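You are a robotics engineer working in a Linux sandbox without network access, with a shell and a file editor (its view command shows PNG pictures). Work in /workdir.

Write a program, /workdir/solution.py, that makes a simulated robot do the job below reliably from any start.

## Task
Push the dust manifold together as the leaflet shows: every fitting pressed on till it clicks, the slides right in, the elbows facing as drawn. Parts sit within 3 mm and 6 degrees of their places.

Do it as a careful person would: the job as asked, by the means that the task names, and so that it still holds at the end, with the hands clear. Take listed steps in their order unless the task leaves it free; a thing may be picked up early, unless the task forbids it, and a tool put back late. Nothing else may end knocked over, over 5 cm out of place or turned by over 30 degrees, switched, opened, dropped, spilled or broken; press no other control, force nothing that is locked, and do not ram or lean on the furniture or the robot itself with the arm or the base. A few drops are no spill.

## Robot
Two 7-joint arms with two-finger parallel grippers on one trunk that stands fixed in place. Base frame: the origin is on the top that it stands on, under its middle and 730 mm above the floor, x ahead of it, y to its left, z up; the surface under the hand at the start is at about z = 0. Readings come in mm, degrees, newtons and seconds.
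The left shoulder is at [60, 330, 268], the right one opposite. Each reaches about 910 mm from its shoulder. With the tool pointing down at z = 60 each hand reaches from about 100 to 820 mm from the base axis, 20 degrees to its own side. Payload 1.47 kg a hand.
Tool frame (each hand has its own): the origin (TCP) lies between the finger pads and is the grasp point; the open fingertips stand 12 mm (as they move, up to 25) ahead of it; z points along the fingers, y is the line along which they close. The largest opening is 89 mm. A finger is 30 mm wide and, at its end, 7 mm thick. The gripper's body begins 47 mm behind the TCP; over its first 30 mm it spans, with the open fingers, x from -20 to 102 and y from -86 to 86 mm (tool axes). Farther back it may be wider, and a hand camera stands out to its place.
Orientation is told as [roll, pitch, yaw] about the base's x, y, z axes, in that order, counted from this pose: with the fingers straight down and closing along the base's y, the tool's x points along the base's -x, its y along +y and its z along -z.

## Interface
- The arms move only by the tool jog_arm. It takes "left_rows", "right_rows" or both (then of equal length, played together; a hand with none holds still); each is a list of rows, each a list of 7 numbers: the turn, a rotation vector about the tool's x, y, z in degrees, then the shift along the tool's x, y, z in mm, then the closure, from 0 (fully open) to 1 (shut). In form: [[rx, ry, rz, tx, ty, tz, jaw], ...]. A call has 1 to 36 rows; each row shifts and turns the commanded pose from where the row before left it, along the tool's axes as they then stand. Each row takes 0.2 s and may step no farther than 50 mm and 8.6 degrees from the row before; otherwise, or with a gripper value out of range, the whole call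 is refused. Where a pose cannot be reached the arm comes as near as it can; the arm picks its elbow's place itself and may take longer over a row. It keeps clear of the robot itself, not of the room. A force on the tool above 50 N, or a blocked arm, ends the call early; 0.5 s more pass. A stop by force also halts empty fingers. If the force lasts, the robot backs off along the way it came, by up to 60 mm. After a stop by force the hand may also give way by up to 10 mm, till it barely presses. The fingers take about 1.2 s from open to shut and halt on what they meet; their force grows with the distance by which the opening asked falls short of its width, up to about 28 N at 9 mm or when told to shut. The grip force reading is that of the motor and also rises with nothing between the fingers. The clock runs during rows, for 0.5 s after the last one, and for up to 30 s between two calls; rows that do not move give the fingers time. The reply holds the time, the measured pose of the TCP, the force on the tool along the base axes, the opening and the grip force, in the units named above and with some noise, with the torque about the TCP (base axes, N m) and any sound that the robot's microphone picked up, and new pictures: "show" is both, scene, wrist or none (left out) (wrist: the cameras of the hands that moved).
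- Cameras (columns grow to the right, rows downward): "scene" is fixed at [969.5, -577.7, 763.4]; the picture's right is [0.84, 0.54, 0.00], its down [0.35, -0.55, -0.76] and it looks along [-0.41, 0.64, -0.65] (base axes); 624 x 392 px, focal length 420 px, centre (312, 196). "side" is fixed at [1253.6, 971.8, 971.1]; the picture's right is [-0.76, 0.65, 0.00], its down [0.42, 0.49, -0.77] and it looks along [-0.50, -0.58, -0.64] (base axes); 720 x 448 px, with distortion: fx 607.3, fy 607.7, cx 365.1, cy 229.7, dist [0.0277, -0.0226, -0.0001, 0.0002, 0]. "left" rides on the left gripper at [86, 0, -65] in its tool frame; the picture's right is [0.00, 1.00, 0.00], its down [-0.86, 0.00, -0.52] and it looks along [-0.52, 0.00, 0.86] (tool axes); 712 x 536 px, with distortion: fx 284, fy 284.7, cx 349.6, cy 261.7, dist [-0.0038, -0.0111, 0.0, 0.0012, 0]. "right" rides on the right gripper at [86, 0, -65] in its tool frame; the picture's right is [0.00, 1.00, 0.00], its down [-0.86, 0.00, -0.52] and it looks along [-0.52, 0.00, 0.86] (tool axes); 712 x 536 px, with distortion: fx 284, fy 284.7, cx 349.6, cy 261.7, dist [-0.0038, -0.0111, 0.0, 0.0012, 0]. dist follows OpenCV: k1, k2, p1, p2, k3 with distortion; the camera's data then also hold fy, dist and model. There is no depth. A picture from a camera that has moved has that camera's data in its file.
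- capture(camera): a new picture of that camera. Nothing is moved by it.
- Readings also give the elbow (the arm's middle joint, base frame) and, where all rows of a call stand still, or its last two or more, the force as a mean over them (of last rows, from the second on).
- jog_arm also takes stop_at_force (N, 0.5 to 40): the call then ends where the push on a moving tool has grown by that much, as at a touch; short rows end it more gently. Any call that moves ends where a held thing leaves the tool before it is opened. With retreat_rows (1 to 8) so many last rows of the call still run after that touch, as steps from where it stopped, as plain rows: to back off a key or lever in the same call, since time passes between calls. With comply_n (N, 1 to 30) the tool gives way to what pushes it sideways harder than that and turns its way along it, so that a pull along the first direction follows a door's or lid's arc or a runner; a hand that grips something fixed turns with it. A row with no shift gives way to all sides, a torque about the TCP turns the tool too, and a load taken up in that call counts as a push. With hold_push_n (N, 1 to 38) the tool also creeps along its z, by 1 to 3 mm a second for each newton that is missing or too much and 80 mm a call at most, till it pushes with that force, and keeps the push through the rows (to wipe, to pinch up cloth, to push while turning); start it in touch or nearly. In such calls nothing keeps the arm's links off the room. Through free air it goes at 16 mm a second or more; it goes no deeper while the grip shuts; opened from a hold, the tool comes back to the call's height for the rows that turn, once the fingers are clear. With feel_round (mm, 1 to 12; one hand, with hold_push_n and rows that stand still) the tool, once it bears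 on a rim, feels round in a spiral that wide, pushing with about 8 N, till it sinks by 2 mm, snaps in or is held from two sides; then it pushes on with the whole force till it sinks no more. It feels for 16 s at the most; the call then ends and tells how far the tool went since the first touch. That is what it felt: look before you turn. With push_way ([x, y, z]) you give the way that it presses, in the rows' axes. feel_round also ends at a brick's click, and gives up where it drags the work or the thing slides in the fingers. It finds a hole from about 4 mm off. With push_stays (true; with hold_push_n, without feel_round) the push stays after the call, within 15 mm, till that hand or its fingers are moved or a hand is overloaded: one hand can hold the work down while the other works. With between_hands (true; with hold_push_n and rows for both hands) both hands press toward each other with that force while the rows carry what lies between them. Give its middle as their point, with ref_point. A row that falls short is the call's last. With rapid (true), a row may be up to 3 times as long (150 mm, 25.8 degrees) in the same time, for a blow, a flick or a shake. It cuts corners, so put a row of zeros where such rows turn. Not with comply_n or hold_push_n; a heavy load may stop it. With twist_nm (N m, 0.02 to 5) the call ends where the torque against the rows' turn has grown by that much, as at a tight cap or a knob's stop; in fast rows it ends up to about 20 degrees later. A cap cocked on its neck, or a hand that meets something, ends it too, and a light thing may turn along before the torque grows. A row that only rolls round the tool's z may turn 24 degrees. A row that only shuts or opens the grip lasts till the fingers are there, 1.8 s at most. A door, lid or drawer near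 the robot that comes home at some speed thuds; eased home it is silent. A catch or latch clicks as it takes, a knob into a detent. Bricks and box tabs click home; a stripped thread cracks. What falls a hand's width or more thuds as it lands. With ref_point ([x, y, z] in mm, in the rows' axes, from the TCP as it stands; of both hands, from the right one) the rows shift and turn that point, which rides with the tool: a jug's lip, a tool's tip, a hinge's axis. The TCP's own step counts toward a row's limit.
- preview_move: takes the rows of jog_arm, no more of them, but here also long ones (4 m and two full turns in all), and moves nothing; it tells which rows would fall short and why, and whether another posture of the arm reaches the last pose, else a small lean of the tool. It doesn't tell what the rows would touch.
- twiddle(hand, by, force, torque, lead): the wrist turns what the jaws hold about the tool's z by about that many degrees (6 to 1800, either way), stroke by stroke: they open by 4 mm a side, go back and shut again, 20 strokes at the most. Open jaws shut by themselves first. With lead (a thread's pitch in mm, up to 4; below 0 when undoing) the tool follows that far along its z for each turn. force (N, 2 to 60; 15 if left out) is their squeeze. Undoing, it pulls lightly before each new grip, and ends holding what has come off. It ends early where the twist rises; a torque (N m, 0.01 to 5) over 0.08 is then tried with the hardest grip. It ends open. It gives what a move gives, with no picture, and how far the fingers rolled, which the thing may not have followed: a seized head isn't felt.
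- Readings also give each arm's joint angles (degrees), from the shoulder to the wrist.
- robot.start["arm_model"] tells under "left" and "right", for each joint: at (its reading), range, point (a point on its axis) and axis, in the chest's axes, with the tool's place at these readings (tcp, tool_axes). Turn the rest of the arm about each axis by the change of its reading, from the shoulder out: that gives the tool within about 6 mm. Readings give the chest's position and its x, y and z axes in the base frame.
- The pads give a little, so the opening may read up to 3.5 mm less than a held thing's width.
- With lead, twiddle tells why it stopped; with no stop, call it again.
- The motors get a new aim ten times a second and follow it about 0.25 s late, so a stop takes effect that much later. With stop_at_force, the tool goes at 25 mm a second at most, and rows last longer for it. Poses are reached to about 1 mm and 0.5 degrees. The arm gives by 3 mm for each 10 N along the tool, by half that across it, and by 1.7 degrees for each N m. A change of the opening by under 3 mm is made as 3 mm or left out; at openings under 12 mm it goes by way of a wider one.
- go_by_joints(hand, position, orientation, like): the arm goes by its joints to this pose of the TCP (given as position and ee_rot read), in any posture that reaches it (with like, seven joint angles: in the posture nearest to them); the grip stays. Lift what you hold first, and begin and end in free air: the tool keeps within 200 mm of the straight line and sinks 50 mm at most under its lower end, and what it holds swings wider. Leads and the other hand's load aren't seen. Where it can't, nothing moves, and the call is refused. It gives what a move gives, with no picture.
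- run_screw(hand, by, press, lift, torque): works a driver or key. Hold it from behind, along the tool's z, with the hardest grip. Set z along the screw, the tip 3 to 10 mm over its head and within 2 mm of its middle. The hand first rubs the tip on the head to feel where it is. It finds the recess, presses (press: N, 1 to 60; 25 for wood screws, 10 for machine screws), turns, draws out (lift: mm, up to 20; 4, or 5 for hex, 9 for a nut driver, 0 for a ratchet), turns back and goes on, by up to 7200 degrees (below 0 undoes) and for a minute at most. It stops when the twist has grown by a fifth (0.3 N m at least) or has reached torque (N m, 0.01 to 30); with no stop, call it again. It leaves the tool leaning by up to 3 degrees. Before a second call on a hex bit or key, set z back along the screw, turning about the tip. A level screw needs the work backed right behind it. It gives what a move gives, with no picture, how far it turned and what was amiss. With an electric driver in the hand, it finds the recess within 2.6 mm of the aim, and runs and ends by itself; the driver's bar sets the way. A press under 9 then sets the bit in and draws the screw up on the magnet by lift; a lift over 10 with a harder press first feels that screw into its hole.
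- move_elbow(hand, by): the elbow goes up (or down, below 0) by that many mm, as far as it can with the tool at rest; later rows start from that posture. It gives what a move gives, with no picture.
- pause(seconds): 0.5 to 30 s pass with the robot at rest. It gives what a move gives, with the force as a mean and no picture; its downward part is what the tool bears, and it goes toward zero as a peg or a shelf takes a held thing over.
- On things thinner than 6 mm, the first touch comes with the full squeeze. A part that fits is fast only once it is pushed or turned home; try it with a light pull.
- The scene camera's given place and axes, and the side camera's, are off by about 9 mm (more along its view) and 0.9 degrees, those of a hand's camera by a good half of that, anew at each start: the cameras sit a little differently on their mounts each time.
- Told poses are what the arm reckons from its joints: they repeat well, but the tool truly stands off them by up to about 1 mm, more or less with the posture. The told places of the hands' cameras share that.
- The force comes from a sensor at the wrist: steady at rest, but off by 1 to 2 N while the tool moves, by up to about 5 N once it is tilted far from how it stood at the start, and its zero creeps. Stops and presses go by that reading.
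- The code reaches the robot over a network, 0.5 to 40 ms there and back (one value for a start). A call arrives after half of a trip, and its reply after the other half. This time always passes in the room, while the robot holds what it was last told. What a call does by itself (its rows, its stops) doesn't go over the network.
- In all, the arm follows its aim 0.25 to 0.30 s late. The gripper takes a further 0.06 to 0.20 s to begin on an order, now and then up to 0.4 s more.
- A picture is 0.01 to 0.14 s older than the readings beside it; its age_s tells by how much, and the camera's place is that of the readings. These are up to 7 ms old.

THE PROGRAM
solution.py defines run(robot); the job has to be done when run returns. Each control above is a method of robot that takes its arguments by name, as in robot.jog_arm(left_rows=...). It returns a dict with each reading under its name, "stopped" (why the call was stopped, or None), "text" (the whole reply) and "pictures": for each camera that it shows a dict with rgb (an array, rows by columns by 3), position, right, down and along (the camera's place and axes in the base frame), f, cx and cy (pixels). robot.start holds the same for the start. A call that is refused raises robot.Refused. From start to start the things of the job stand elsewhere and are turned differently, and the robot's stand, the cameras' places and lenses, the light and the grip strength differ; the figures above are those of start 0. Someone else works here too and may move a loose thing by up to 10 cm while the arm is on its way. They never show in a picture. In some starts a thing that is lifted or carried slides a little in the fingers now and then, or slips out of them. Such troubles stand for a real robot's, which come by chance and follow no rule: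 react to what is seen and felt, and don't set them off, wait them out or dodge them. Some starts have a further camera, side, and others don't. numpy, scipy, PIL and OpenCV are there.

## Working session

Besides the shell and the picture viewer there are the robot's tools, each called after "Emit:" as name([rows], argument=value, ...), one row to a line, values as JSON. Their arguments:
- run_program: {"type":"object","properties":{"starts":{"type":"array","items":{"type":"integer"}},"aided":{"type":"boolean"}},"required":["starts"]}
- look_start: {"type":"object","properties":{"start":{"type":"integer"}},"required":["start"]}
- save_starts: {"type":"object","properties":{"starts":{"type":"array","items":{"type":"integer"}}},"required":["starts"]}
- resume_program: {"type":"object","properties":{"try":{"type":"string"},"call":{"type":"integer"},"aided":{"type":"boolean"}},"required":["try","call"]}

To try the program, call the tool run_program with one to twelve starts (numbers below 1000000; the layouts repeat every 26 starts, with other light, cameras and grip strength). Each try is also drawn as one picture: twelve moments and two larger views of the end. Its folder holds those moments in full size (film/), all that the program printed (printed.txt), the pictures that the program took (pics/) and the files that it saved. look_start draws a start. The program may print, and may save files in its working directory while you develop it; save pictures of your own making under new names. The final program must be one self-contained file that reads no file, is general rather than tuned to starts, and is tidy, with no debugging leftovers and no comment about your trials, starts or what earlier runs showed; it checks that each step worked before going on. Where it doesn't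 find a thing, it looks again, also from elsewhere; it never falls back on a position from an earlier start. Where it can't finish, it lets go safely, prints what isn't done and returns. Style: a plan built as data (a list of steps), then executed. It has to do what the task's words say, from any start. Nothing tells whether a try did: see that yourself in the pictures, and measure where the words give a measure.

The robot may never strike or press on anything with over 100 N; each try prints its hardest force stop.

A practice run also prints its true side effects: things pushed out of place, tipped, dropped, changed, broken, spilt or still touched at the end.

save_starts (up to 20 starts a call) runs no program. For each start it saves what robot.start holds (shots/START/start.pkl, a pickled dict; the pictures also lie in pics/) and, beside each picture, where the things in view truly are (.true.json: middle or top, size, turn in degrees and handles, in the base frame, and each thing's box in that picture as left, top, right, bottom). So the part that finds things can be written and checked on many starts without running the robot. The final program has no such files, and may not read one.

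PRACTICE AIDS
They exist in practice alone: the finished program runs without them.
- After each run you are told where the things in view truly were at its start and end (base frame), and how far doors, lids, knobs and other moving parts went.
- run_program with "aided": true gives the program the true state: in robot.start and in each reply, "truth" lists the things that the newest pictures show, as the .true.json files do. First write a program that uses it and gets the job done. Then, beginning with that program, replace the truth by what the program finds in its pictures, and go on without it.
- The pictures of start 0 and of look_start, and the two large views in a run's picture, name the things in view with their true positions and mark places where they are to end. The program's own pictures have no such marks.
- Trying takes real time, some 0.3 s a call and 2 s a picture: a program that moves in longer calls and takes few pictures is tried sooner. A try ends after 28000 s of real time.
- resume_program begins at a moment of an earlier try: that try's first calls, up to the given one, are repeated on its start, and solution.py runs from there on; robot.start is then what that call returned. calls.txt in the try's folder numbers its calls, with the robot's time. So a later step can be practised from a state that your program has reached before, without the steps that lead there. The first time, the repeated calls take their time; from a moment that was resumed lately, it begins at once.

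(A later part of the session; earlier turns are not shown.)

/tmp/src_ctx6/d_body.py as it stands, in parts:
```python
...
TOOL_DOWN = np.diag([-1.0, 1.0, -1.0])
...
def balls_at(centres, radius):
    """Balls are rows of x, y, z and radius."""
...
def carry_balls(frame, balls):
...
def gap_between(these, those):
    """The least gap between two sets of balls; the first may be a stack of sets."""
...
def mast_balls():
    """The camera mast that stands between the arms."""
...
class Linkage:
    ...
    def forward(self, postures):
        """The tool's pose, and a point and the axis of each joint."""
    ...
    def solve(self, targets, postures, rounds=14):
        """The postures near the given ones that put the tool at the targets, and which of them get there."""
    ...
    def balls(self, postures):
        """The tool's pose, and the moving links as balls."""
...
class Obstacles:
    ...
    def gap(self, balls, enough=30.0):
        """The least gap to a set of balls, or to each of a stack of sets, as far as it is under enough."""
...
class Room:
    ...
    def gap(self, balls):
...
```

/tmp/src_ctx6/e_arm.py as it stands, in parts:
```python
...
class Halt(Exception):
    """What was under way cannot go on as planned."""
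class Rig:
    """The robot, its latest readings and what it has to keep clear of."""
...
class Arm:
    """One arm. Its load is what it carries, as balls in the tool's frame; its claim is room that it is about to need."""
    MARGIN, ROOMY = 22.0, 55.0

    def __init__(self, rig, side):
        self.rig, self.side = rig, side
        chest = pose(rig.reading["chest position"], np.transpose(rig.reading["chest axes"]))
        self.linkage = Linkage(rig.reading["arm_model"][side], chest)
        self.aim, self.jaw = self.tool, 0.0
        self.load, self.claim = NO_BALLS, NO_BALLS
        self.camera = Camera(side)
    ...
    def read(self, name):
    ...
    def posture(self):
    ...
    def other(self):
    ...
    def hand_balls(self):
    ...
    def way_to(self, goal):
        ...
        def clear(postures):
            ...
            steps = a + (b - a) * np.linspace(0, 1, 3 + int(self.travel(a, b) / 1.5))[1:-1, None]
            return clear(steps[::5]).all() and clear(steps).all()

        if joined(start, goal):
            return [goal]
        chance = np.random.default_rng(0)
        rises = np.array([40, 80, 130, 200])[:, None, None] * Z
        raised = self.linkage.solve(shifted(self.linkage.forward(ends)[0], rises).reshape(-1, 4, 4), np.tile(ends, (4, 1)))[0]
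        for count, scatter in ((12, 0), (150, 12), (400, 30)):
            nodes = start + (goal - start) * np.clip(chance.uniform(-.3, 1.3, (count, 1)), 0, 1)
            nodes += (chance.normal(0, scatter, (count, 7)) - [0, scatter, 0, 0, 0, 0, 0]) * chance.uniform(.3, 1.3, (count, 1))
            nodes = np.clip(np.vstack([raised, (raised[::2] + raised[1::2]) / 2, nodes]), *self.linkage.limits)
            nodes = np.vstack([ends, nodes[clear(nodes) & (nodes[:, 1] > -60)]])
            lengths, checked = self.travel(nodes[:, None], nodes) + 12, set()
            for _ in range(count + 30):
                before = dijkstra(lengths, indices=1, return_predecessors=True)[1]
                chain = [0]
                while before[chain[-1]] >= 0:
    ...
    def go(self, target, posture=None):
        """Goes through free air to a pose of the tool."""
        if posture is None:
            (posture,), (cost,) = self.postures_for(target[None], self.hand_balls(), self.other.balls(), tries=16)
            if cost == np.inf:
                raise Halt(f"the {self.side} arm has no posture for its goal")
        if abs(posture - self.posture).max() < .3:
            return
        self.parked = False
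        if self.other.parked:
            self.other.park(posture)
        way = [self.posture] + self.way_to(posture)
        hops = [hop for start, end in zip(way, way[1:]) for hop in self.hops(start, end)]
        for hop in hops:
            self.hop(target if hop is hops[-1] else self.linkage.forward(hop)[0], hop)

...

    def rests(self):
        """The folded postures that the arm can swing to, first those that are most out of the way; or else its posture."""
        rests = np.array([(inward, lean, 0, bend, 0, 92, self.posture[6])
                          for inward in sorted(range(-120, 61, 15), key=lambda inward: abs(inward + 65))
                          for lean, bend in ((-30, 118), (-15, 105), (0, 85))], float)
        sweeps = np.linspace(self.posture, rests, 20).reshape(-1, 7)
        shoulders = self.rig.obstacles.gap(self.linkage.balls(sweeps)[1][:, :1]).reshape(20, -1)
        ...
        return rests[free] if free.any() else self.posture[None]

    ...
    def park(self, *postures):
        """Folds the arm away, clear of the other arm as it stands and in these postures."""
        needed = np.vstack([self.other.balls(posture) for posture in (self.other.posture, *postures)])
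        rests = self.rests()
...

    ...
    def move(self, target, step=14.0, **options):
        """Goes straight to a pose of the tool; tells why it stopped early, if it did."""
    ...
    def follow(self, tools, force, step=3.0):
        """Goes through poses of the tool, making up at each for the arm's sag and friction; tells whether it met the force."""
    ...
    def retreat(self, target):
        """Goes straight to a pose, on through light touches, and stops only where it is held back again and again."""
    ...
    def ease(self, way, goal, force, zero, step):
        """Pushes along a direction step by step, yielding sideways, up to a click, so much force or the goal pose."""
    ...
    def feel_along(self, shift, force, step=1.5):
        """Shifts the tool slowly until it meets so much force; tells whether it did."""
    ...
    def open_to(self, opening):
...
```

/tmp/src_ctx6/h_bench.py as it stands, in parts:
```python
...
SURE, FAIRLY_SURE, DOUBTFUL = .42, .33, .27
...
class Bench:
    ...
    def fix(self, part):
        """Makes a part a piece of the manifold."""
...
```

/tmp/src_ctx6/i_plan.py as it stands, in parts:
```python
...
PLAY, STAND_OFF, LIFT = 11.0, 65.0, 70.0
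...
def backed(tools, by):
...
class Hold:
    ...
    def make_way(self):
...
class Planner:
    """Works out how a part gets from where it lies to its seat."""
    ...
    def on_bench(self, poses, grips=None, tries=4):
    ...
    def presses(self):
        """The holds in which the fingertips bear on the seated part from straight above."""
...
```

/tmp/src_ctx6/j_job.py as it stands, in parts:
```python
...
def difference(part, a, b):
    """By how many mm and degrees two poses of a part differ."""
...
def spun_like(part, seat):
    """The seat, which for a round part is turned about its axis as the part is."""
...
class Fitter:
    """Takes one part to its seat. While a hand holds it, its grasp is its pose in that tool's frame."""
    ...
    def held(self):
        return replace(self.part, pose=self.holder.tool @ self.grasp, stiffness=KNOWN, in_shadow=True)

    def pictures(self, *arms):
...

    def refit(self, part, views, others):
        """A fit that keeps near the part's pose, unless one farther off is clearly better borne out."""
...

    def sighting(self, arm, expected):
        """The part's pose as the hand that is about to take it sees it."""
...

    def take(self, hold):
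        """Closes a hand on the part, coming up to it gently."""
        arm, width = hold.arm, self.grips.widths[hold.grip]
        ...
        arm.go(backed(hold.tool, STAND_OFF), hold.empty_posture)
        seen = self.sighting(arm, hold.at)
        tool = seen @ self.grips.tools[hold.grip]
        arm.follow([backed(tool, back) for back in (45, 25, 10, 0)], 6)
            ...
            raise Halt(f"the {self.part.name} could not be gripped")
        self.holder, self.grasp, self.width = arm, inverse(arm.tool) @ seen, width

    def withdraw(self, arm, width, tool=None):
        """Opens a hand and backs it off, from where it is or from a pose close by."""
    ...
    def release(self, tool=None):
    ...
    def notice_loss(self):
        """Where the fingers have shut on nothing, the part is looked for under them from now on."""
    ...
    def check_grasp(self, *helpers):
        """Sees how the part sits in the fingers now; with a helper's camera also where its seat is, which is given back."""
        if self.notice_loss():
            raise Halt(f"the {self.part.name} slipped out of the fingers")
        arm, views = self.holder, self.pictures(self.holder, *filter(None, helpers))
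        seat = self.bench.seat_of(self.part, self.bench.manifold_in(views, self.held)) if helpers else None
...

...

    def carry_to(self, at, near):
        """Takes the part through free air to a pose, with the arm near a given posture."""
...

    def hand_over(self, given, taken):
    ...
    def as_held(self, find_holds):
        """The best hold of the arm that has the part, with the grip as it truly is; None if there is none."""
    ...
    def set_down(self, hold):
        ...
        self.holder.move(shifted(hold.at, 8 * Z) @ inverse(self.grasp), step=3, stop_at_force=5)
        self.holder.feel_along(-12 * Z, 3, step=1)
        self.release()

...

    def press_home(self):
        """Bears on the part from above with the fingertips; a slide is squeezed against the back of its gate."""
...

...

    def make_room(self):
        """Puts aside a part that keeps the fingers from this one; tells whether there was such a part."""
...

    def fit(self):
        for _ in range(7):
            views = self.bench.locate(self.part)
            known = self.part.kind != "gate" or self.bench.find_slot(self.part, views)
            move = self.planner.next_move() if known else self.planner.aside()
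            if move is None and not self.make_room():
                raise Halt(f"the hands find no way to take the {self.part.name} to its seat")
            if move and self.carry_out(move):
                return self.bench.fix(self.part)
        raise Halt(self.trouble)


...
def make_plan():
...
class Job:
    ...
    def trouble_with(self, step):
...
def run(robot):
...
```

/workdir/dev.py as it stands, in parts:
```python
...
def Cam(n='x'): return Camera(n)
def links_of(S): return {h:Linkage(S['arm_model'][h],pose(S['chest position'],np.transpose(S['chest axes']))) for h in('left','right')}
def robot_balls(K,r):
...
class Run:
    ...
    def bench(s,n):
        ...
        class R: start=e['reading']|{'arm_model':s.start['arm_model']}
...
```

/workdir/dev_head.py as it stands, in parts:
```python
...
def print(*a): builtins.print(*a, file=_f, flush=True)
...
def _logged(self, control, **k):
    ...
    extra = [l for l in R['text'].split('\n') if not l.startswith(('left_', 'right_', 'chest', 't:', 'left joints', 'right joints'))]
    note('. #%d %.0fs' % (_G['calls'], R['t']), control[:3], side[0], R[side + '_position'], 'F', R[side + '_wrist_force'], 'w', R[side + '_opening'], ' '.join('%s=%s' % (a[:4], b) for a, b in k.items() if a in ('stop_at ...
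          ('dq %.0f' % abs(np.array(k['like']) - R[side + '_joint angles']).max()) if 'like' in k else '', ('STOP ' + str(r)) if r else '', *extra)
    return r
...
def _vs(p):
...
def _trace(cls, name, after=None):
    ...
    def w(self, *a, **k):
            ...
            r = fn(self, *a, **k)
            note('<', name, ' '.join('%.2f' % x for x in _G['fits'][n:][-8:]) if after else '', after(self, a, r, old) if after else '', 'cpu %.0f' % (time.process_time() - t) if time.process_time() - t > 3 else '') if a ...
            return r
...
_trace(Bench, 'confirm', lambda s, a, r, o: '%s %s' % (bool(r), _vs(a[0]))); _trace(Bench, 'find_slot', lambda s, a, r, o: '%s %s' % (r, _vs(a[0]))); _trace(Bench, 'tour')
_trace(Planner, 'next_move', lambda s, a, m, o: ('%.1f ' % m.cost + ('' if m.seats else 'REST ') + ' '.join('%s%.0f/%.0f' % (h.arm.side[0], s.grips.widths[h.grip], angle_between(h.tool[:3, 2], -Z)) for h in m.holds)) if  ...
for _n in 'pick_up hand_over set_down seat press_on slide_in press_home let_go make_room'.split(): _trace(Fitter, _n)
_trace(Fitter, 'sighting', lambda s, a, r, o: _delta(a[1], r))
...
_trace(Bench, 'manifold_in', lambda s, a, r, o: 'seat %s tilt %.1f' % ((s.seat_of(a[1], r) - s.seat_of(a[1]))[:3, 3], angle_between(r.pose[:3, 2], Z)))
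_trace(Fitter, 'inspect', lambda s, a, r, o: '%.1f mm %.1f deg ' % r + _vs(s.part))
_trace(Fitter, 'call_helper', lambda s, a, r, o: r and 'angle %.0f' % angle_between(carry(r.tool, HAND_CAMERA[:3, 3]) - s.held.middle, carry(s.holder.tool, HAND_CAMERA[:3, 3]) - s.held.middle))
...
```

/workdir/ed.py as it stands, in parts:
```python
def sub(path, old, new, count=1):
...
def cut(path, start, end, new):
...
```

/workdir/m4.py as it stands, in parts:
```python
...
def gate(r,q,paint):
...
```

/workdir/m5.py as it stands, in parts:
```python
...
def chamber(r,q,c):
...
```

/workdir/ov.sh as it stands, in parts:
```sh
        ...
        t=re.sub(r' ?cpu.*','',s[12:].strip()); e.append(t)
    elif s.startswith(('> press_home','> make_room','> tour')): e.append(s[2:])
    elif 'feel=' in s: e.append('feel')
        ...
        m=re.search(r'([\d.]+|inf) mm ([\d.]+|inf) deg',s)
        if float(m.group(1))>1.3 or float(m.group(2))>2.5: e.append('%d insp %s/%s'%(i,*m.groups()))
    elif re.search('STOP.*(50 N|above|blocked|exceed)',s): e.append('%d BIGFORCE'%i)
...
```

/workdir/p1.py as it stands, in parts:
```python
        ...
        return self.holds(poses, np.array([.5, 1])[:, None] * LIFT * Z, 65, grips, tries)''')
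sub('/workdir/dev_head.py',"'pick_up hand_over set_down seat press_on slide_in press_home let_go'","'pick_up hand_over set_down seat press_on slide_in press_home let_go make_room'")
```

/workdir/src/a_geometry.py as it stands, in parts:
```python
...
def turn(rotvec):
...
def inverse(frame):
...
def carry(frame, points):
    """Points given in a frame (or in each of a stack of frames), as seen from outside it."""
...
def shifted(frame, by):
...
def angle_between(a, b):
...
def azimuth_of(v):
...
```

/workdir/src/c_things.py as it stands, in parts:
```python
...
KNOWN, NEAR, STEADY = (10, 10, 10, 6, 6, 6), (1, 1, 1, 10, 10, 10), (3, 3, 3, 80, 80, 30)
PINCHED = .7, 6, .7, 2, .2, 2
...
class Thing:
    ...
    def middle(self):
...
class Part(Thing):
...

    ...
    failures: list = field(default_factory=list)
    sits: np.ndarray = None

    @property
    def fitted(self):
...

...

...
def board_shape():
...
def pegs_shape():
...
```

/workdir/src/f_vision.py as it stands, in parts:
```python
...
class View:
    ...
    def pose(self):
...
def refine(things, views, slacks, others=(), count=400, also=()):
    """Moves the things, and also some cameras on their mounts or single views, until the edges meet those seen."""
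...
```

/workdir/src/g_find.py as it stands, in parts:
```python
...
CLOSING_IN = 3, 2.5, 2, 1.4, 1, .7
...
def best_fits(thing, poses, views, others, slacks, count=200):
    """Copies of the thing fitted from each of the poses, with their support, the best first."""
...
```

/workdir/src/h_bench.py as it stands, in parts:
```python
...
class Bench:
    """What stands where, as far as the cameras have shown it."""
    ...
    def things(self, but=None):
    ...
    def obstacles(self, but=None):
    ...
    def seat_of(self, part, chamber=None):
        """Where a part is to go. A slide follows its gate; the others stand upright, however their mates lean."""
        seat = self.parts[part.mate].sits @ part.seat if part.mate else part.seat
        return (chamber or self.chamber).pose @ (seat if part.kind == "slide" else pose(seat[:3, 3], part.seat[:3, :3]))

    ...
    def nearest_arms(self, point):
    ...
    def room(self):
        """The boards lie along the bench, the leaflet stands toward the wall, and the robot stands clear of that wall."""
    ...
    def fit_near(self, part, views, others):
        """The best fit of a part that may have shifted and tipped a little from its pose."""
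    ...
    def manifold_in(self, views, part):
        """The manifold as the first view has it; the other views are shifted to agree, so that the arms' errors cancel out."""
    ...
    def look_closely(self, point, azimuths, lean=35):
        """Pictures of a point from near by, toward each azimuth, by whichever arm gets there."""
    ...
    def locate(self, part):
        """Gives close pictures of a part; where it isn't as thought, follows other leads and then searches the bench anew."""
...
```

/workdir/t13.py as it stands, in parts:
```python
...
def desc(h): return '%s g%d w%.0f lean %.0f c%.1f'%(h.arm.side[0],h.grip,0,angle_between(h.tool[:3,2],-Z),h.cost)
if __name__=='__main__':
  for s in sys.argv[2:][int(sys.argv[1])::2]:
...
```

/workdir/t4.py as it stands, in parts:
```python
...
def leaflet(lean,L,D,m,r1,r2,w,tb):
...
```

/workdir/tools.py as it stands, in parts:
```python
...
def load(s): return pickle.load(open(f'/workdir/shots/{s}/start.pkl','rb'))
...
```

```bash
cd /workdir && python - <<'P'
import glob,cv2,numpy as np
fs=[f for n in range(26) for f in glob.glob(f'shots/{n}/pics/*side.png')]
print(len(fs),fs[:30])
ims=[cv2.resize(cv2.imread(f),(400,249),interpolation=cv2.INTER_AREA) for f in fs[:16]]
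ims+=[ims[0]*0]*(-len(ims)%4)
cv2.imwrite('v/a.png',np.vstack([np.hstack(ims[i:i+4]) for i in range(0,len(ims),4)]))
P
```

```text
26 ['shots/0/pics/000_side.png', 'shots/1/pics/000_side.png', 'shots/2/pics/000_side.png', 'shots/3/pics/000_side.png', 'shots/4/pics/000_side.png', 'shots/5/pics/000_side.png', 'shots/6/pics/000_side.png', 'shots/7/pics/000_side.png', 'shots/8/pics/000_side.png', 'shots/9/pics/000_side.png', 'shots/10/pics/000_side.png', 'shots/11/pics/000_side.png', 'shots/12/pics/000_side.png', 'shots/13/pics/000_side.png', 'shots/14/pics/000_side.png', 'shots/15/pics/000_side.png', 'shots/16/pics/000_side.png', 'shots/17/pics/000_side.png', 'shots/18/pics/000_side.png', 'shots/19/pics/000_side.png', 'shots/20/pics/000_side.png', 'shots/21/pics/000_side.png', 'shots/22/pics/000_side.png', 'shots/23/pics/000_side.png', 'shots/24/pics/000_side.png', 'shots/25/pics/000_side.png']
```

View /workdir/v/a.png

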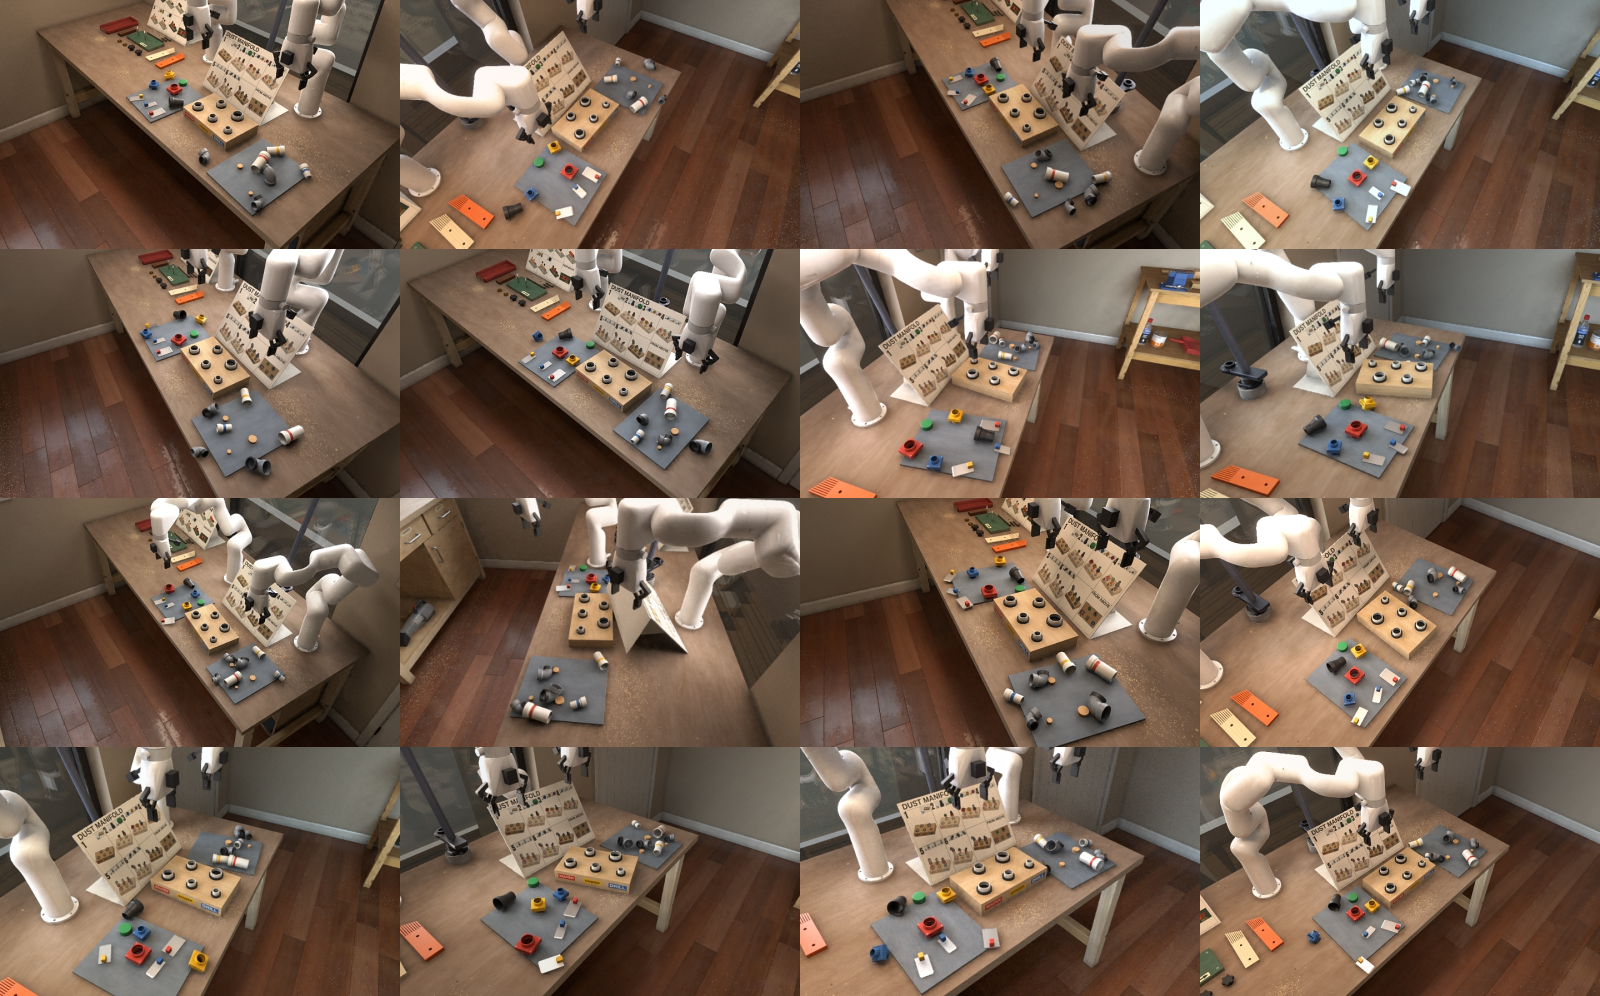

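```bash
cd /workdir && export OMP_NUM_THREADS=1 OPENBLAS_NUM_THREADS=1; python - <<'P'
from ed import *
cut('e_arm.py','    def rests(self):','        sweeps = np','''    def rests(self):
        """The raised postures that the arm can swing to, the nearest first; or else its posture."""
        swings = np.clip(self.posture[0] + sorted(range(-120, 121, 20), key=abs), -130, 130)
        rests = np.array([(swing_to, *self.RAISED, 0, 100, self.posture[6]) for swing_to in swings])
''')
sub('e_arm.py',"    MARGIN, ROOMY = 22.0, 55.0","    MARGIN, ROOMY, RAISED = 22.0, 55.0, (-10, 0, 42)")
sub('e_arm.py',"Folds the arm away, clear","Raises the arm out of the way, clear")
sub('e_arm.py',"            self.other.park(posture)\n","            self.other.park(*np.linspace(self.posture, posture, 5)[1:])\n")
sub('e_arm.py','''        for count, scatter in ((12, 0), (150, 12), (400, 30)):
''','''        upright = np.hstack([ends[:, :1], [self.RAISED] * 2, ends[:, 4:]])
        raised = np.vstack([raised, (upright + ends) / 2, upright])
        for count, scatter in ((12, 0), (150, 12), (400, 30)):
''')
sub('c_things.py','''    sits: np.ndarray = None
''','''    sits: np.ndarray = None
    held_fast: bool = False
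''')
sub('j_job.py','''        return replace(self.part, pose=self.holder.tool @ self.grasp, stiffness=KNOWN, in_shadow=True)''','''        tool = self.holder.tool
        return replace(self.part, pose=tool @ self.grasp, stiffness=PINCHED, axes=tool[:3, :3], in_shadow=True)''')
cut('j_job.py','    def refit(self','    def sighting','''    def refit(self, part, views, others, margin=.08):
        """A fit that keeps near the part's pose, unless one farther off is better borne out by a margin."""
        near = best_fits(part, [part.pose], views, others, CLOSING_IN)[0]
        far = near if near[0] > .55 else self.bench.fit_near(part, views, others)
        return far if far[0] > max(near[0], SURE) + margin else near

''')
cut('j_job.py','        arm, views = self.holder, self.pictures(self.holder, *filter','    def carry_to','''        arm, views, others = self.holder, self.pictures(self.holder, *filter(None, helpers)), self.bench.things(but=self.part)
        manifold = self.bench.manifold_in(views, self.held) if helpers else self.bench.chamber
        fit = self.refit(self.held, views, others, .08 / len(views))[1]
        if len(views) > 1:
            refine([manifold, fit], views, (1.4, 1, .7, .5), [manifold, fit, self.bench.leaflet], also=views[1:])
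        self.grasp = inverse(arm.tool) @ fit.pose
        arm.load = balls_at(14 * np.unique(np.round(carry(self.grasp, self.part.shape.cloud) / 14), axis=0), 11)
        return spun_like(fit, self.bench.seat_of(self.part, manifold))

    def pick_up(self, hold):
        """Takes the part and lifts it, after a light pull has shown that it is free."""
        arm, self.rig.obstacles = hold.arm, self.bench.obstacles()
        hold.make_way()
        zero = self.take(hold)
        start, self.lay = arm.aim, self.held.pose
        arm.move(shifted(start, 4 * Z), step=2)
        if (zero - arm.force)[2] > 4.5:
            arm.move(start)
            self.release()
            self.part.held_fast = True
            raise Halt(f"the {self.part.name} does not come free")
        self.part.pose, self.rig.obstacles = None, self.bench.obstacles(but=self.part)
        arm.move(shifted(start, LIFT * Z), step=7)
        self.check_grasp()

''')
sub('j_job.py','''        """Sees how the part sits in the fingers now; with a helper's camera also where its seat is, which is given back."""''','''        """Sees how the part sits in the fingers now, and with a helper's camera also where its seat is; gives the seat."""''')
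sub('j_job.py','''        """Closes a hand on the part, coming up to it gently."""''','''        """Closes a hand on the part, coming up to it gently; gives the force that the free hand read."""''')
sub('j_job.py','''        seen = self.sighting(arm, hold.at)
''','''        seen, zero = self.sighting(arm, hold.at), arm.force
''')
sub('j_job.py','''inverse(arm.tool) @ seen, width
''','''inverse(arm.tool) @ seen, width
        return zero
''')
sub('j_job.py',"self.holder.feel_along(-12 * Z, 3, step=1)","self.holder.feel_along(-26 * Z, 3, step=1)")
cut('j_job.py','    def press_home(self):','    def make_room','''    def push_on(self):
        """Takes a slide that is part way in its slot by its knob, and pushes it on to its stop."""
        picks = self.planner.picks()
        if not picks:
            raise Halt(f"no hand gets at the {self.part.name}")
        arm, self.rig.obstacles = picks[0].arm, self.bench.obstacles()
        picks[0].make_way()
        zero, seat = self.take(picks[0]), self.bench.seat_of(self.part)
        arm.ease(seat[:3, 1], shifted(seat, 2 * seat[:3, 1]) @ inverse(self.grasp), 5, zero, step=1.5)
        self.release()

    def press_home(self):
        """Bears on the part from above with the fingertips; a slide is squeezed against the back of its gate."""
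        self.rig.obstacles = self.bench.obstacles(but=self.part)
        holds = self.planner.presses()
        if not holds:
            raise Halt(f"no hand can bear on the {self.part.name}")
        hold, arm, self.rig.obstacles = holds[0], holds[0].arm, self.bench.obstacles()
        hold.make_way()
        arm.open_to(self.part.crown.width)
        arm.go(backed(hold.tool, STAND_OFF), hold.empty_posture)
        tool = shifted(hold.tool, (self.part.pose - hold.at)[:3, 3] * (X + Y) / 2)
        tool = inverse(self.bench.chamber.pose) @ tool
        tool, start, zero = self.bench.manifold_in(self.pictures(arm), self.part).pose @ tool, arm.aim, arm.force
        arm.follow([backed(tool, back) for back in (40, 20, 8)], 5)
        if arm.tool[2, 3] - tool[2, 3] < 10:
            arm.feel_along(-8 * Z, 4, step=1)
            if self.part.kind == "slide":
                arm.open_to(2 * self.part.radius + 32)
                self.part.held_fast = 35 < arm.opening - 2 * self.part.radius < 38.7
                arm.open_to(self.part.crown.width)
            else:
                arm.ease(-Z, shifted(tool, -5 * Z), 38, zero, step=2.5)
        arm.retreat(start)

    def inspect(self, views):
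        """Corrects the pose of the part at its seat; gives its offset in the seat's axes, and by what angle it is off."""
        manifold = self.bench.manifold_in(views, self.part)
        seat = self.bench.seat_of(self.part, manifold)
        starts = [spun_like(self.part, seat), manifold.pose @ inverse(self.bench.chamber.pose) @ self.part.pose]
        fit = best_fits(replace(self.part, stiffness=KNOWN, in_shadow=True), starts, views, [manifold], CLOSING_IN)[0][1]
        sureness, fit = self.refit(fit, views, [manifold])
        if sureness < DOUBTFUL and not self.rig.clicks:
            raise Halt(f"the {self.part.name} is not seen on its seat")
        self.part.pose = self.bench.chamber.pose @ inverse(manifold.pose) @ (fit.pose if sureness > DOUBTFUL else seat)
        return self.offset()

    def offset(self):
        seat = self.bench.seat_of(self.part)
        return carry(inverse(seat), self.part.middle) - self.part.shape.middle, difference(self.part, seat, self.part.pose)[1]

    def is_started(self):
        """Whether the part stands on its stub, or has its blade in its slot."""
        (x, y, z), angle = self.offset()
        if self.part.kind == "slide":
            return np.hypot(x, z) < 5 and -2 * self.part.radius - 12 < y < 4 and angle < 10
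        return np.hypot(x, y) < 4 and abs(z) < 8 and angle < 7

    def finish(self, views):
        """Checks the part on its seat and presses it home where it isn't yet; tells whether it is."""
        sliding = self.part.kind == "slide"
        for pressed in range(4 if sliding else 3):
            if pressed:
                self.push_on() if sliding and self.offset()[0][1] < -8 else self.press_home()
                ahead = azimuth_of(self.part.middle - self.bench.nearest_arms(self.part.middle)[0].linkage.shoulder)
                views = self.bench.look_closely(self.part.middle, [ahead - 55, ahead + 55])
            offset, _ = self.inspect(views)
            if self.rig.clicks and not sliding:
                return True
            if not self.is_started():
                return False
            if self.part.held_fast and np.linalg.norm(offset) < 3 or sliding and offset[1] > -1.2:
                return True
        return False

    def let_go(self):
        """Puts a part that is still in a hand on a free spot: upright, as it lay or as it hangs; or else on what is under it."""
        if self.notice_loss() or self.holder is None:
            return
        self.rig.obstacles = self.bench.obstacles(but=self.part)
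        stands = list(self.planner.stands([self.holder.linkage.shoulder], self.lay, pose(rotation=TOOL_DOWN) @ self.grasp))
        for drop, poses in product((0, 14), stands):
            hold = self.as_held(lambda grips: self.planner.on_bench(shifted(poses, drop * Z), grips))
            with suppress(Halt):
                if hold:
                    self.set_down(hold)
            if self.notice_loss() or self.holder is None:
                return
        self.holder.follow([shifted(self.holder.tool, -down * Z) for down in np.arange(10, self.held.middle[2], 10)], 4)
        self.release()

    def carry_out(self, move):
        """Makes a move; tells whether the part is home after it. Whatever happens, the hands are empty afterward."""
        try:
            self.pick_up(hold := move.holds[0])
            if len(move.holds) > 2:
                self.hand_over(move.holds[1], hold := move.holds[2])
            hold = move.holds[-1]
            if not move.seats:
                self.set_down(hold)
            return move.seats and self.finish(self.seat(hold))
        except Halt as halt:
            self.trouble = str(halt)
            self.part.failures.append(hold)
            self.let_go()
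            return False

''')
cut('j_job.py','    def fit(self):\n        for _','            known = self.part.kind','''    def fit(self):
        self.rig.clicks = 0
        for _ in range(8):
            views = self.bench.locate(self.part)
            if self.is_started():
                if self.finish(views):
                    return self.bench.fix(self.part)
                if self.part.kind == "slide" and self.is_started():
                    break
''')
P
grep -n "check_grasp" src/j_job.py
```

```text
88:    def check_grasp(self, *helpers):
115:        self.check_grasp()
125:        self.check_grasp()
132:        self.check_grasp()
143:        self.check_grasp()
169:            seat = self.check_grasp(helper)
194:                if self.rig.clicks or difference(self.part, self.check_grasp(helper), self.held.pose)[0] < 6:
```

```bash
cd /workdir && export OMP_NUM_THREADS=1 OPENBLAS_NUM_THREADS=1; python - <<'P'
from ed import *
sub('j_job.py','''        if (zero - arm.force)[2] > 4.5:
            arm.move(start)
            self.release()
            self.part.held_fast = True
''','''        self.part.held_fast = (zero - arm.force)[2] > 4.5
        if self.part.held_fast:
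            arm.move(start)
            self.release()
''')
sub('h_bench.py','''        seat = self.parts[part.mate].sits @ part.seat if part.mate else part.seat
''','''        mate, seat = self.parts.get(part.mate), part.seat
        if mate:
            seat = (mate.sits if mate.fitted else inverse(self.chamber.pose) @ self.seat_of(mate)) @ seat
''')
sub('../dev_head.py' if 0 else '/workdir/dev_head.py',"_trace(Fitter, 'inspect', lambda s, a, r, o: '%.1f mm %.1f deg ' % r + _vs(s.part))","_trace(Fitter, 'inspect', lambda s, a, r, o: '%.1f mm %.1f deg %s ' % (np.linalg.norm(r[0]), r[1], r[0]) + _vs(s.part))")
sub('/workdir/dev_head.py',"press_home let_go","press_home push_on let_go")
sub('/workdir/ov.sh',"'> press_home',","'> press_home','> push_on',")
sub('/workdir/ov.sh',"float(m.group(1))>1.3","float(m.group(1))>1.8")
P
cat t13.py; ls world; grep -h "^real" runs/01[69]*/log.txt
cat > mock.py <<'P'
# the whole plan on an ideal robot, from the state after a run's survey: mock.py [-v] run...
from dev import *
import sys,traceback
V='-v' in sys.argv
class Refused(Exception): pass
class Fake:
    Refused=Refused
    def __init__(s,reading,model):
        s.r=dict(reading,arm_model=model,text='',stopped=None,heard=None); s.start=s.r; s.K=links_of(s.r); s.calls=0; s.width={'left':0,'right':0}
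        for h in s.K: s.put(h,np.array(s.r[h+'_joint angles']))
    def put(s,h,q):
        T=s.K[h].forward(q)[0]; s.r=dict(s.r); s.r[h+'_joint angles']=q; s.r[h+'_position']=T[:3,3]; s.r[h+'_ee_rot']=Rotation.from_matrix(T[:3,:3]@TOOL_DOWN).as_euler('xyz',True); s.r[h+'_wrist_force']=np.zeros(3)
    def go_by_joints(s,hand,position,orientation,like):
        s.calls+=1; T=pose(position,Rotation.from_euler('xyz',orientation,True).as_matrix()@TOOL_DOWN); s.put(hand,s.K[hand].solve(T[None],np.array([like]))[0][0]); return s.r
    def jog_arm(s,left_rows=None,right_rows=None,**k):
        s.calls+=1; h='left' if left_rows else 'right'; q=np.array(s.r[h+'_joint angles']); T=s.K[h].forward(q)[0]
        for row in left_rows or right_rows: T=T@pose(row[3:6],turn(row[:3]))
        s.put(h,s.K[h].solve(T[None],q[None],30)[0][0]); s.r[h+'_opening']=(1-row[6])*89 if row[6]<1 else s.width[h]; return s.r
Rig.look=lambda s,c: 1
Bench.balanced=lambda s,v:[x for x in v if x]
def confirm(s,part):
    ahead = azimuth_of(part.middle - s.nearest_arms(part.middle)[0].linkage.shoulder); v=s.look_closely(part.middle,[ahead-55,ahead+55])
    if len(v)<2: say('views',len(v))
    return v
Bench.confirm=confirm; Bench.find_slot=lambda s,g,v:True
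Bench.find_parts=lambda *a,**k:[]
Fitter.sighting=lambda s,a,e:e
_take=Fitter.take
def take(s,hold): s.rig.robot.width[hold.arm.side]=s.grips.widths[hold.grip]; return _take(s,hold)
Fitter.take=take
def check(s,*h):
    if h and not h[0]: say('NOHELPER')
    s.holder.load=balls_at(14*np.unique(np.round(carry(s.grasp,s.part.shape.cloud)/14),axis=0),11); return spun_like(s.held,s.bench.seat_of(s.part))
Fitter.check_grasp=check
def put(s,helper): s.holder.move(s.check_grasp(helper)@inverse(s.grasp)); s.rig.clicks=1; return s.holder.aim
Fitter.press_on=Fitter.slide_in=put
def finish(s,v):
    s.rig.obstacles=s.bench.obstacles(but=s.part)
    if not s.planner.presses(): say('NOPRESS')
    return s.is_started()
Fitter.finish=finish
_nm=Planner.next_move
def nm(s):
    t=time.time(); m=_nm(s); say((('%.1f '%m.cost+('' if m.seats else 'REST ')+' '.join('%s%.0f/%.0f'%(h.arm.side[0],s.grips.widths[h.grip],angle_between(h.tool[:3,2],-Z)) for h in m.holds)) if m else 'NONE'),quiet=bool(m and m.seats and len(m.holds)==2 and m.cost<7)); return m
Planner.next_move=nm
_mr=Fitter.make_room
def mr(s): r=_mr(s); say('room',r); return r
Fitter.make_room=mr
_lg=Fitter.let_go
def lg(s): say('HALT',s.trouble,[f.name for f in traceback.extract_tb(sys.exc_info()[2])][1:3]); return _lg(s)
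Fitter.let_go=lg
OUT=[]
def say(*a,quiet=False):
    if V or not quiet: OUT.append(' '.join(map(str,a)))
def job_of(d):
    if d.startswith('w'): W=pickle.load(open(f'world/{d[1:]}.pkl','rb')); e,model=W,W['model']
    else: R=Run(d); e=list(R.steps.values())[0]; model=R.start['arm_model']
    j=Job(Fake(e['reading'],model)); b=j.bench; P=e['poses']
    b.chamber.pose=P['chamber']; b.leaflet.pose=P['leaflet']; b.pegs=[Thing('pegs',pegs_shape(),P['pegs'])]; b.boards=[Thing('board',board_shape(),x) for x in e['boards']]
    for p in b.parts.values(): p.pose=P[p.name]
    b.rig.room=b.room(); b.rig.obstacles=b.obstacles(); j.surveyed=True; return j
if __name__=='__main__':
  for d in [a for a in sys.argv[1:] if a[0]!='-']:
    d,*only=d.split(':'); j=job_of(d); t=time.time(); print('==',d,flush=True)
    for step in make_plan()[1:]:
        p=j.bench.parts.get(step.part); OUT.clear()
        if p and p.pose is None: tr='missing'
        elif p and only and step.part.replace(' ','_') not in only: p.pose=j.bench.seat_of(p); j.bench.fix(p); continue
        else: tr=j.trouble_with(step)
        if tr and p: p.pose=j.bench.seat_of(p); j.bench.fix(p); j.bench.last_seen=[]
        if OUT or tr: print(' ',step.part,'|',' ; '.join(OUT)[:400],('FAILED '+tr) if tr else '',flush=True)
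    print('  calls',j.rig.robot.calls,'cpu %.0f'%(time.time()-t),flush=True)
P
timeout 560 python mock.py 019_start107 019_start112 > /tmp/a1 2>&1 & timeout 560 python mock.py 019_start113 > /tmp/a2 2>&1; wait; cat /tmp/a1 /tmp/a2
```

```text
from dev import *
import sys
ORDER=['adaptor','cap']+[c+' '+k for k in('gate','slide') for c in('blue','yellow','red')]+[c+' '+k for k in('riser','elbow') for c in('small','medium','large')]
class R0: pass
def world(s):
    P,B,S=pickle.load(open(f'world/{s}.pkl','rb')); r=R0(); r.start=S; rig=Rig(r); b=Bench(rig)
    b.chamber.pose=P['chamber']; b.leaflet.pose=P['leaflet']; b.pegs=[Thing('pegs',pegs_shape(),P['pegs'])]; b.boards=[Thing('board',board_shape(),x) for x in B]
    for p in b.parts.values(): p.pose=P[p.name]
    b.rig.room=b.room()
    return b
def desc(h): return '%s g%d w%.0f lean %.0f c%.1f'%(h.arm.side[0],h.grip,0,angle_between(h.tool[:3,2],-Z),h.cost)
if __name__=='__main__':
  for s in sys.argv[2:][int(sys.argv[1])::2]:
    b=world(s); out=[]
    for n in ORDER:
        p=b.parts[n]; t=time.time()
        if p.pose is not None:
            pl=Planner(b,p); m=pl.next_move()
            txt=('%.1f '%m.cost+('' if m.seats else 'REST ')+' '.join('%s%.0f/%.0f'%(h.arm.side[0],pl.grips.widths[h.grip],angle_between(h.tool[:3,2],-Z)) for h in m.holds)+(' z%.0f'%m.holds[1].at[2,3] if len(m.holds)>2 else '')) if m else 'NONE picks %d'%len(pl.picks())
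            if not m or m.cost>5 or not m.seats: out.append('%s t%.0f %s %.0fs'%(n,angle_between(p.pose[:3,2],Z),txt,time.time()-t))
        p.pose=b.seat_of(p); b.fix(p)
    print(s,'\n   '.join(out),flush=True)
17.pkl
23.pkl
24.pkl
9.pkl
real 1213 cpu 176 calls 815 pics 152
real 3793 cpu 422 calls 3287 pics 676
real 1485 cpu 237 calls 1063 pics 197
real 1495 cpu 336 calls 960 pics 155
real 2725 cpu 266 calls 1091 pics 202
real 3223 cpu 320 calls 1411 pics 267
real 3041 cpu 336 calls 1164 pics 236
real 3245 cpu 326 calls 1379 pics 239
== 019_start107
  adaptor | views 1 
  small riser | 3.9 r32/10 r32/58 l25/51 l25/0 
  small elbow | 3.9 l32/2 l32/52 r28/53 r28/0 
  medium elbow | 3.7 l39/2 l39/36 r35/71 r35/0 
  large elbow | 4.6 r47/18 r47/64 l43/87 l43/0 
  calls 372 cpu 72
== 019_start112
  small riser | HALT the left arm finds no clear way ['pick_up', 'take'] ; HALT the left arm finds no clear way ['pick_up', 'take'] ; 5.2 r32/31 r32/58 l25/77 l25/15 
  small elbow | 4.8 l32/11 l32/25 r28/73 r28/15 
  medium elbow | 3.9 l39/12 l39/34 r35/71 r35/0 
  calls 376 cpu 80
== 019_start113
  adaptor | NONE ; room False FAILED the hands find no way to take the adaptor to its seat
  small elbow | 6.5 l32/30 l32/17 r28/62 r28/15 
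  medium elbow | 3.6 l39/11 l39/46 r35/62 r35/0 
  large elbow | 4.1 l47/4 l47/56 r58/79 r58/0 
  calls 384 cpu 44
```

```bash
cd /workdir && export OMP_NUM_THREADS=1 OPENBLAS_NUM_THREADS=1; cat >> mock.py <<'P'
P
python - <<'P'
s=open('/workdir/mock.py').read()
s=s.replace("OUT=[]\n","""OUT=[]
def parts_of(a,q,others):
    tools,links=a.linkage.balls(q[None]); hand=carry_balls(tools,a.hand_balls()); mv=np.concatenate([links,hand],1)
    ap=np.linalg.norm(hand[:,:,None,:3]-links[:,None,9:17,:3],axis=-1)
    return dict(sh=a.rig.obstacles.gap(links[:,:3]),lk=a.rig.obstacles.gap(links[:,3:]),hd=a.rig.obstacles.gap(hand),room=a.rig.room.gap(mv[:,3:]),mast=gap_between(mv,mast_balls()),oth=gap_between(mv,others),col=gap_between(np.concatenate([links[:,-5:],hand],1),a.linkage.column),slf=(ap-hand[:,:,None,3]-links[:,None,9:17,3]).min((1,2)))
_way=Arm.way_to
def way(s,goal):
    try: return _way(s,goal)
    except Halt:
        if '-w' in sys.argv:
            print('NOWAY',s.side,s.posture.round(),goal.round(),s.linkage.forward(goal)[0][:3,3].round(),'other',s.other.posture.round())
            for k in np.linspace(0,1,9): print('   ',k,{n:round(float(x[0])) for n,x in parts_of(s,s.posture+(goal-s.posture)*k,s.other.balls()).items() if x[0]<25})
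        raise
Arm.way_to=way
""")
open('/workdir/mock.py','w').write(s)
P
python mock.py -w 019_start112:small_riser
```

```text
== 019_start112
NOWAY left [ 27.   0. -12.  85.  -0.  92.  -2.] [-76.  11.  27. 131.  25.  71. 152.] [352. 520. 106.] other [ 29. -10.  -0.  42.   0. 100.  72.]
    0.0 {}
    0.125 {'sh': 11}
    0.25 {'sh': -7}
    0.375 {'sh': -22}
    0.5 {'sh': -29}
    0.625 {'sh': -21}
    0.75 {'sh': -5}
    0.875 {'sh': 13}
    1.0 {}
NOWAY left [ 27.   0. -12.  85.  -0.  92.  -2.] [-73.   2.  30. 135.  26.  69. 128.] [364. 494. 126.] other [ 29. -10.  -0.  42.   0. 100.  72.]
    0.0 {}
    0.125 {'sh': 11}
    0.25 {'sh': -6}
    0.375 {'sh': -21}
    0.5 {'sh': -29}
    0.625 {'sh': -23}
    0.75 {'sh': -8}
    0.875 {'sh': 8}
    1.0 {}
NOWAY left [ 27.   0. -12.  85.  -0.  92.  -2.] [ -75.   13.   27.  126. -156.  -53.  -59.] [339. 476. 141.] other [ 29. -10.  -0.  42.   0. 100.  72.]
    0.0 {}
    0.125 {'sh': 11}
    0.25 {'sh': -7}
    0.375 {'sh': -22}
    0.5 {'sh': -29}
    0.625 {'sh': -22}
    0.75 {'sh': -6}
    0.875 {'sh': 11}
    1.0 {}
NOWAY left [ 27.   0. -12.  85.  -0.  92.  -2.] [-68.  -3.  15. 123.  21.  86. 127.] [335. 547. 212.] other [ 29. -10.  -0.  42.   0. 100.  72.]
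    0.0 {}
    0.125 {'sh': 12}
    0.25 {'sh': -4}
    0.375 {'sh': -19}
    0.5 {'sh': -28}
    0.625 {'sh': -26}
    0.75 {'sh': -13}
    0.875 {'sh': 2}
    1.0 {'sh': 18}
NOWAY left [ 27.   0. -12.  85.  -0.  92.  -2.] [-71.   6.  13. 119.  23.  88. 151.] [323. 573. 192.] other [ 29. -10.  -0.  42.   0. 100.  72.]
    0.0 {}
    0.125 {'sh': 12}
    0.25 {'sh': -5}
    0.375 {'sh': -20}
    0.5 {'sh': -29}
    0.625 {'sh': -24}
    0.75 {'sh': -10}
    0.875 {'sh': 6}
    1.0 {'sh': 23}
NOWAY left [ 27.   0. -12.  85.  -0.  92.  -2.] [-96. -20.  43. 131.  29.  86.  93.] [330. 517. 228.] other [ 29. -10.  -0.  42.   0. 100.  72.]
    0.0 {}
    0.125 {'sh': 7}
    0.25 {'sh': -13}
    0.375 {'sh': -28}
    0.5 {'sh': -24}
    0.625 {'sh': -6}
    0.75 {'sh': 15}
    0.875 {}
    1.0 {}
NOWAY left [  25.    9.  -13.  130.  -27.   72. -149.] [ -68.   26.   11.  124.   29.   83. -142.] [323. 505.  69.] other [ 29. -10.  -0.  42.   0. 100.  72.]
    0.0 {}
    0.125 {'sh': 10}
    0.25 {'sh': -6, 'hd': 3}
    0.375 {'sh': -20, 'hd': -12}
    0.5 {'sh': -29, 'hd': -14}
    0.625 {'sh': -25, 'hd': -12}
    0.75 {'sh': -13, 'hd': -6}
    0.875 {'sh': 2, 'hd': 8}
    1.0 {'sh': 18, 'room': 17}
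NOWAY left [  25.    9.  -13.  130.  -27.   72. -149.] [-76.  11.  27. 131.  25.  71. 152.] [352. 520. 106.] other [ 29. -10.  -0.  42.   0. 100.  72.]
    0.0 {}
    0.125 {'sh': 9}
    0.25 {'sh': -9}
    0.375 {'sh': -23, 'hd': 16}
    0.5 {'sh': -29, 'hd': 13}
    0.625 {'sh': -20, 'hd': 23}
    0.75 {'sh': -4}
    0.875 {'sh': 13}
    1.0 {}
NOWAY left [  25.    9.  -13.  130.  -27.   72. -149.] [ -75.   13.   27.  126. -156.  -53.  -59.] [339. 476. 141.] other [ 29. -10.  -0.  42.   0. 100.  72.]
    0.0 {}
    0.125 {'sh': 9}
    0.25 {'sh': -8}
    0.375 {'sh': -23}
    0.5 {'sh': -29}
    0.625 {'sh': -21}
    0.75 {'sh': -6}
    0.875 {'sh': 11}
    1.0 {}
NOWAY left [  25.    9.  -13.  130.  -27.   72. -149.] [-73.   2.  30. 135.  26.  69. 128.] [364. 494. 126.] other [ 29. -10.  -0.  42.   0. 100.  72.]
    0.0 {}
    0.125 {'sh': 9}
    0.25 {'sh': -8}
    0.375 {'sh': -22}
    0.5 {'sh': -29}
    0.625 {'sh': -22}
    0.75 {'sh': -8}
    0.875 {'sh': 9}
    1.0 {}
NOWAY left [  25.    9.  -13.  130.  -27.   72. -149.] [-68.  -3.  15. 123.  21.  86. 127.] [335. 547. 212.] other [ 29. -10.  -0.  42.   0. 100.  72.]
    0.0 {}
    0.125 {'sh': 10}
    0.25 {'sh': -6}
    0.375 {'sh': -20}
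    0.5 {'sh': -29}
    0.625 {'sh': -25}
    0.75 {'sh': -13}
    0.875 {'sh': 2}
    1.0 {'sh': 18}
NOWAY left [  25.    9.  -13.  130.  -27.   72. -149.] [-71.   6.  13. 119.  23.  88. 151.] [323. 573. 192.] other [ 29. -10.  -0.  42.   0. 100.  72.]
    0.0 {}
    0.125 {'sh': 10}
    0.25 {'sh': -7}
    0.375 {'sh': -21}
    0.5 {'sh': -29}
    0.625 {'sh': -24}
    0.75 {'sh': -10}
    0.875 {'sh': 6}
    1.0 {'sh': 23}
NOWAY left [  25.    9.  -13.  130.  -27.   72. -149.] [-96. -20.  43. 131.  29.  86.  93.] [330. 517. 228.] other [ 29. -10.  -0.  42.   0. 100.  72.]
    0.0 {}
    0.125 {'sh': 5}
    0.25 {'sh': -15}
    0.375 {'sh': -28}
    0.5 {'sh': -23}
    0.625 {'sh': -5}
    0.75 {'sh': 16}
    0.875 {}
    1.0 {}
NOWAY left [  24.    9.  -12.  130.  -27.   72. -149.] [-78.  15.  29. 132.  22.  73.  48.] [331. 491.  85.] other [ 29. -10.  -0.  42.   0. 100.  72.]
    0.0 {'sh': 25}
    0.125 {'sh': 7}
    0.25 {'sh': -10, 'hd': 15}
    0.375 {'sh': -24, 'hd': 6}
    0.5 {'sh': -29, 'hd': 3}
    0.625 {'sh': -19, 'hd': 3}
    0.75 {'sh': -3, 'hd': 8}
    0.875 {'sh': 15, 'hd': 22}
    1.0 {}
NOWAY left [  24.    9.  -12.  130.  -27.   72. -149.] [-76.  11.  27. 131.  25.  71. 152.] [352. 520. 106.] other [ 29. -10.  -0.  42.   0. 100.  72.]
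    0.0 {'sh': 25}
    0.125 {'sh': 7}
    0.25 {'sh': -10}
    0.375 {'sh': -24, 'hd': 16}
    0.5 {'sh': -29, 'hd': 13}
    0.625 {'sh': -20, 'hd': 23}
    0.75 {'sh': -4}
    0.875 {'sh': 13}
    1.0 {}
NOWAY left [  24.    9.  -12.  130.  -27.   72. -149.] [ -75.   13.   27.  126. -156.  -53.  -59.] [339. 476. 141.] other [ 29. -10.  -0.  42.   0. 100.  72.]
    0.0 {'sh': 25}
    0.125 {'sh': 7}
    0.25 {'sh': -9}
    0.375 {'sh': -23}
    0.5 {'sh': -29}
    0.625 {'sh': -20}
    0.75 {'sh': -5}
    0.875 {'sh': 12}
    1.0 {}
NOWAY left [  24.    9.  -12.  130.  -27.   72. -149.] [-73.   2.  30. 135.  26.  69. 128.] [364. 494. 126.] other [ 29. -10.  -0.  42.   0. 100.  72.]
    0.0 {'sh': 25}
    0.125 {'sh': 8}
    0.25 {'sh': -9}
    0.375 {'sh': -23}
    0.5 {'sh': -29}
    0.625 {'sh': -22}
    0.75 {'sh': -7}
    0.875 {'sh': 9}
    1.0 {}
NOWAY left [  24.    9.  -12.  130.  -27.   72. -149.] [-68.  -3.  15. 123.  21.  86. 127.] [335. 547. 212.] other [ 29. -10.  -0.  42.   0. 100.  72.]
    0.0 {'sh': 25}
    0.125 {'sh': 9}
    0.25 {'sh': -7}
    0.375 {'sh': -21}
    0.5 {'sh': -29}
    0.625 {'sh': -25}
    0.75 {'sh': -13}
    0.875 {'sh': 2}
    1.0 {'sh': 18}
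NOWAY left [  24.    9.  -12.  130.  -27.   72. -149.] [-71.   6.  13. 119.  23.  88. 151.] [323. 573. 192.] other [ 29. -10.  -0.  42.   0. 100.  72.]
    0.0 {'sh': 25}
    0.125 {'sh': 8}
    0.25 {'sh': -8}
    0.375 {'sh': -22}
    0.5 {'sh': -29}
    0.625 {'sh': -23}
    0.75 {'sh': -9}
    0.875 {'sh': 6}
    1.0 {'sh': 23}
NOWAY left [  24.    9.  -12.  130.  -27.   72. -149.] [-96. -20.  43. 131.  29.  86.  93.] [330. 517. 228.] other [ 29. -10.  -0.  42.   0. 100.  72.]
    0.0 {'sh': 25}
    0.125 {'sh': 4}
    0.25 {'sh': -16}
    0.375 {'sh': -29}
    0.5 {'sh': -23}
    0.625 {'sh': -4}
    0.75 {'sh': 16}
    0.875 {}
    1.0 {}
  small riser | views 1 ; HALT the left arm finds no clear way ['pick_up', 'take'] ; views 1 ; HALT the left arm finds no clear way ['pick_up', 'take'] ; views 1 ; 5.0 r32/31 r32/79 l25/57 l25/0 
  calls 41 cpu 33
```

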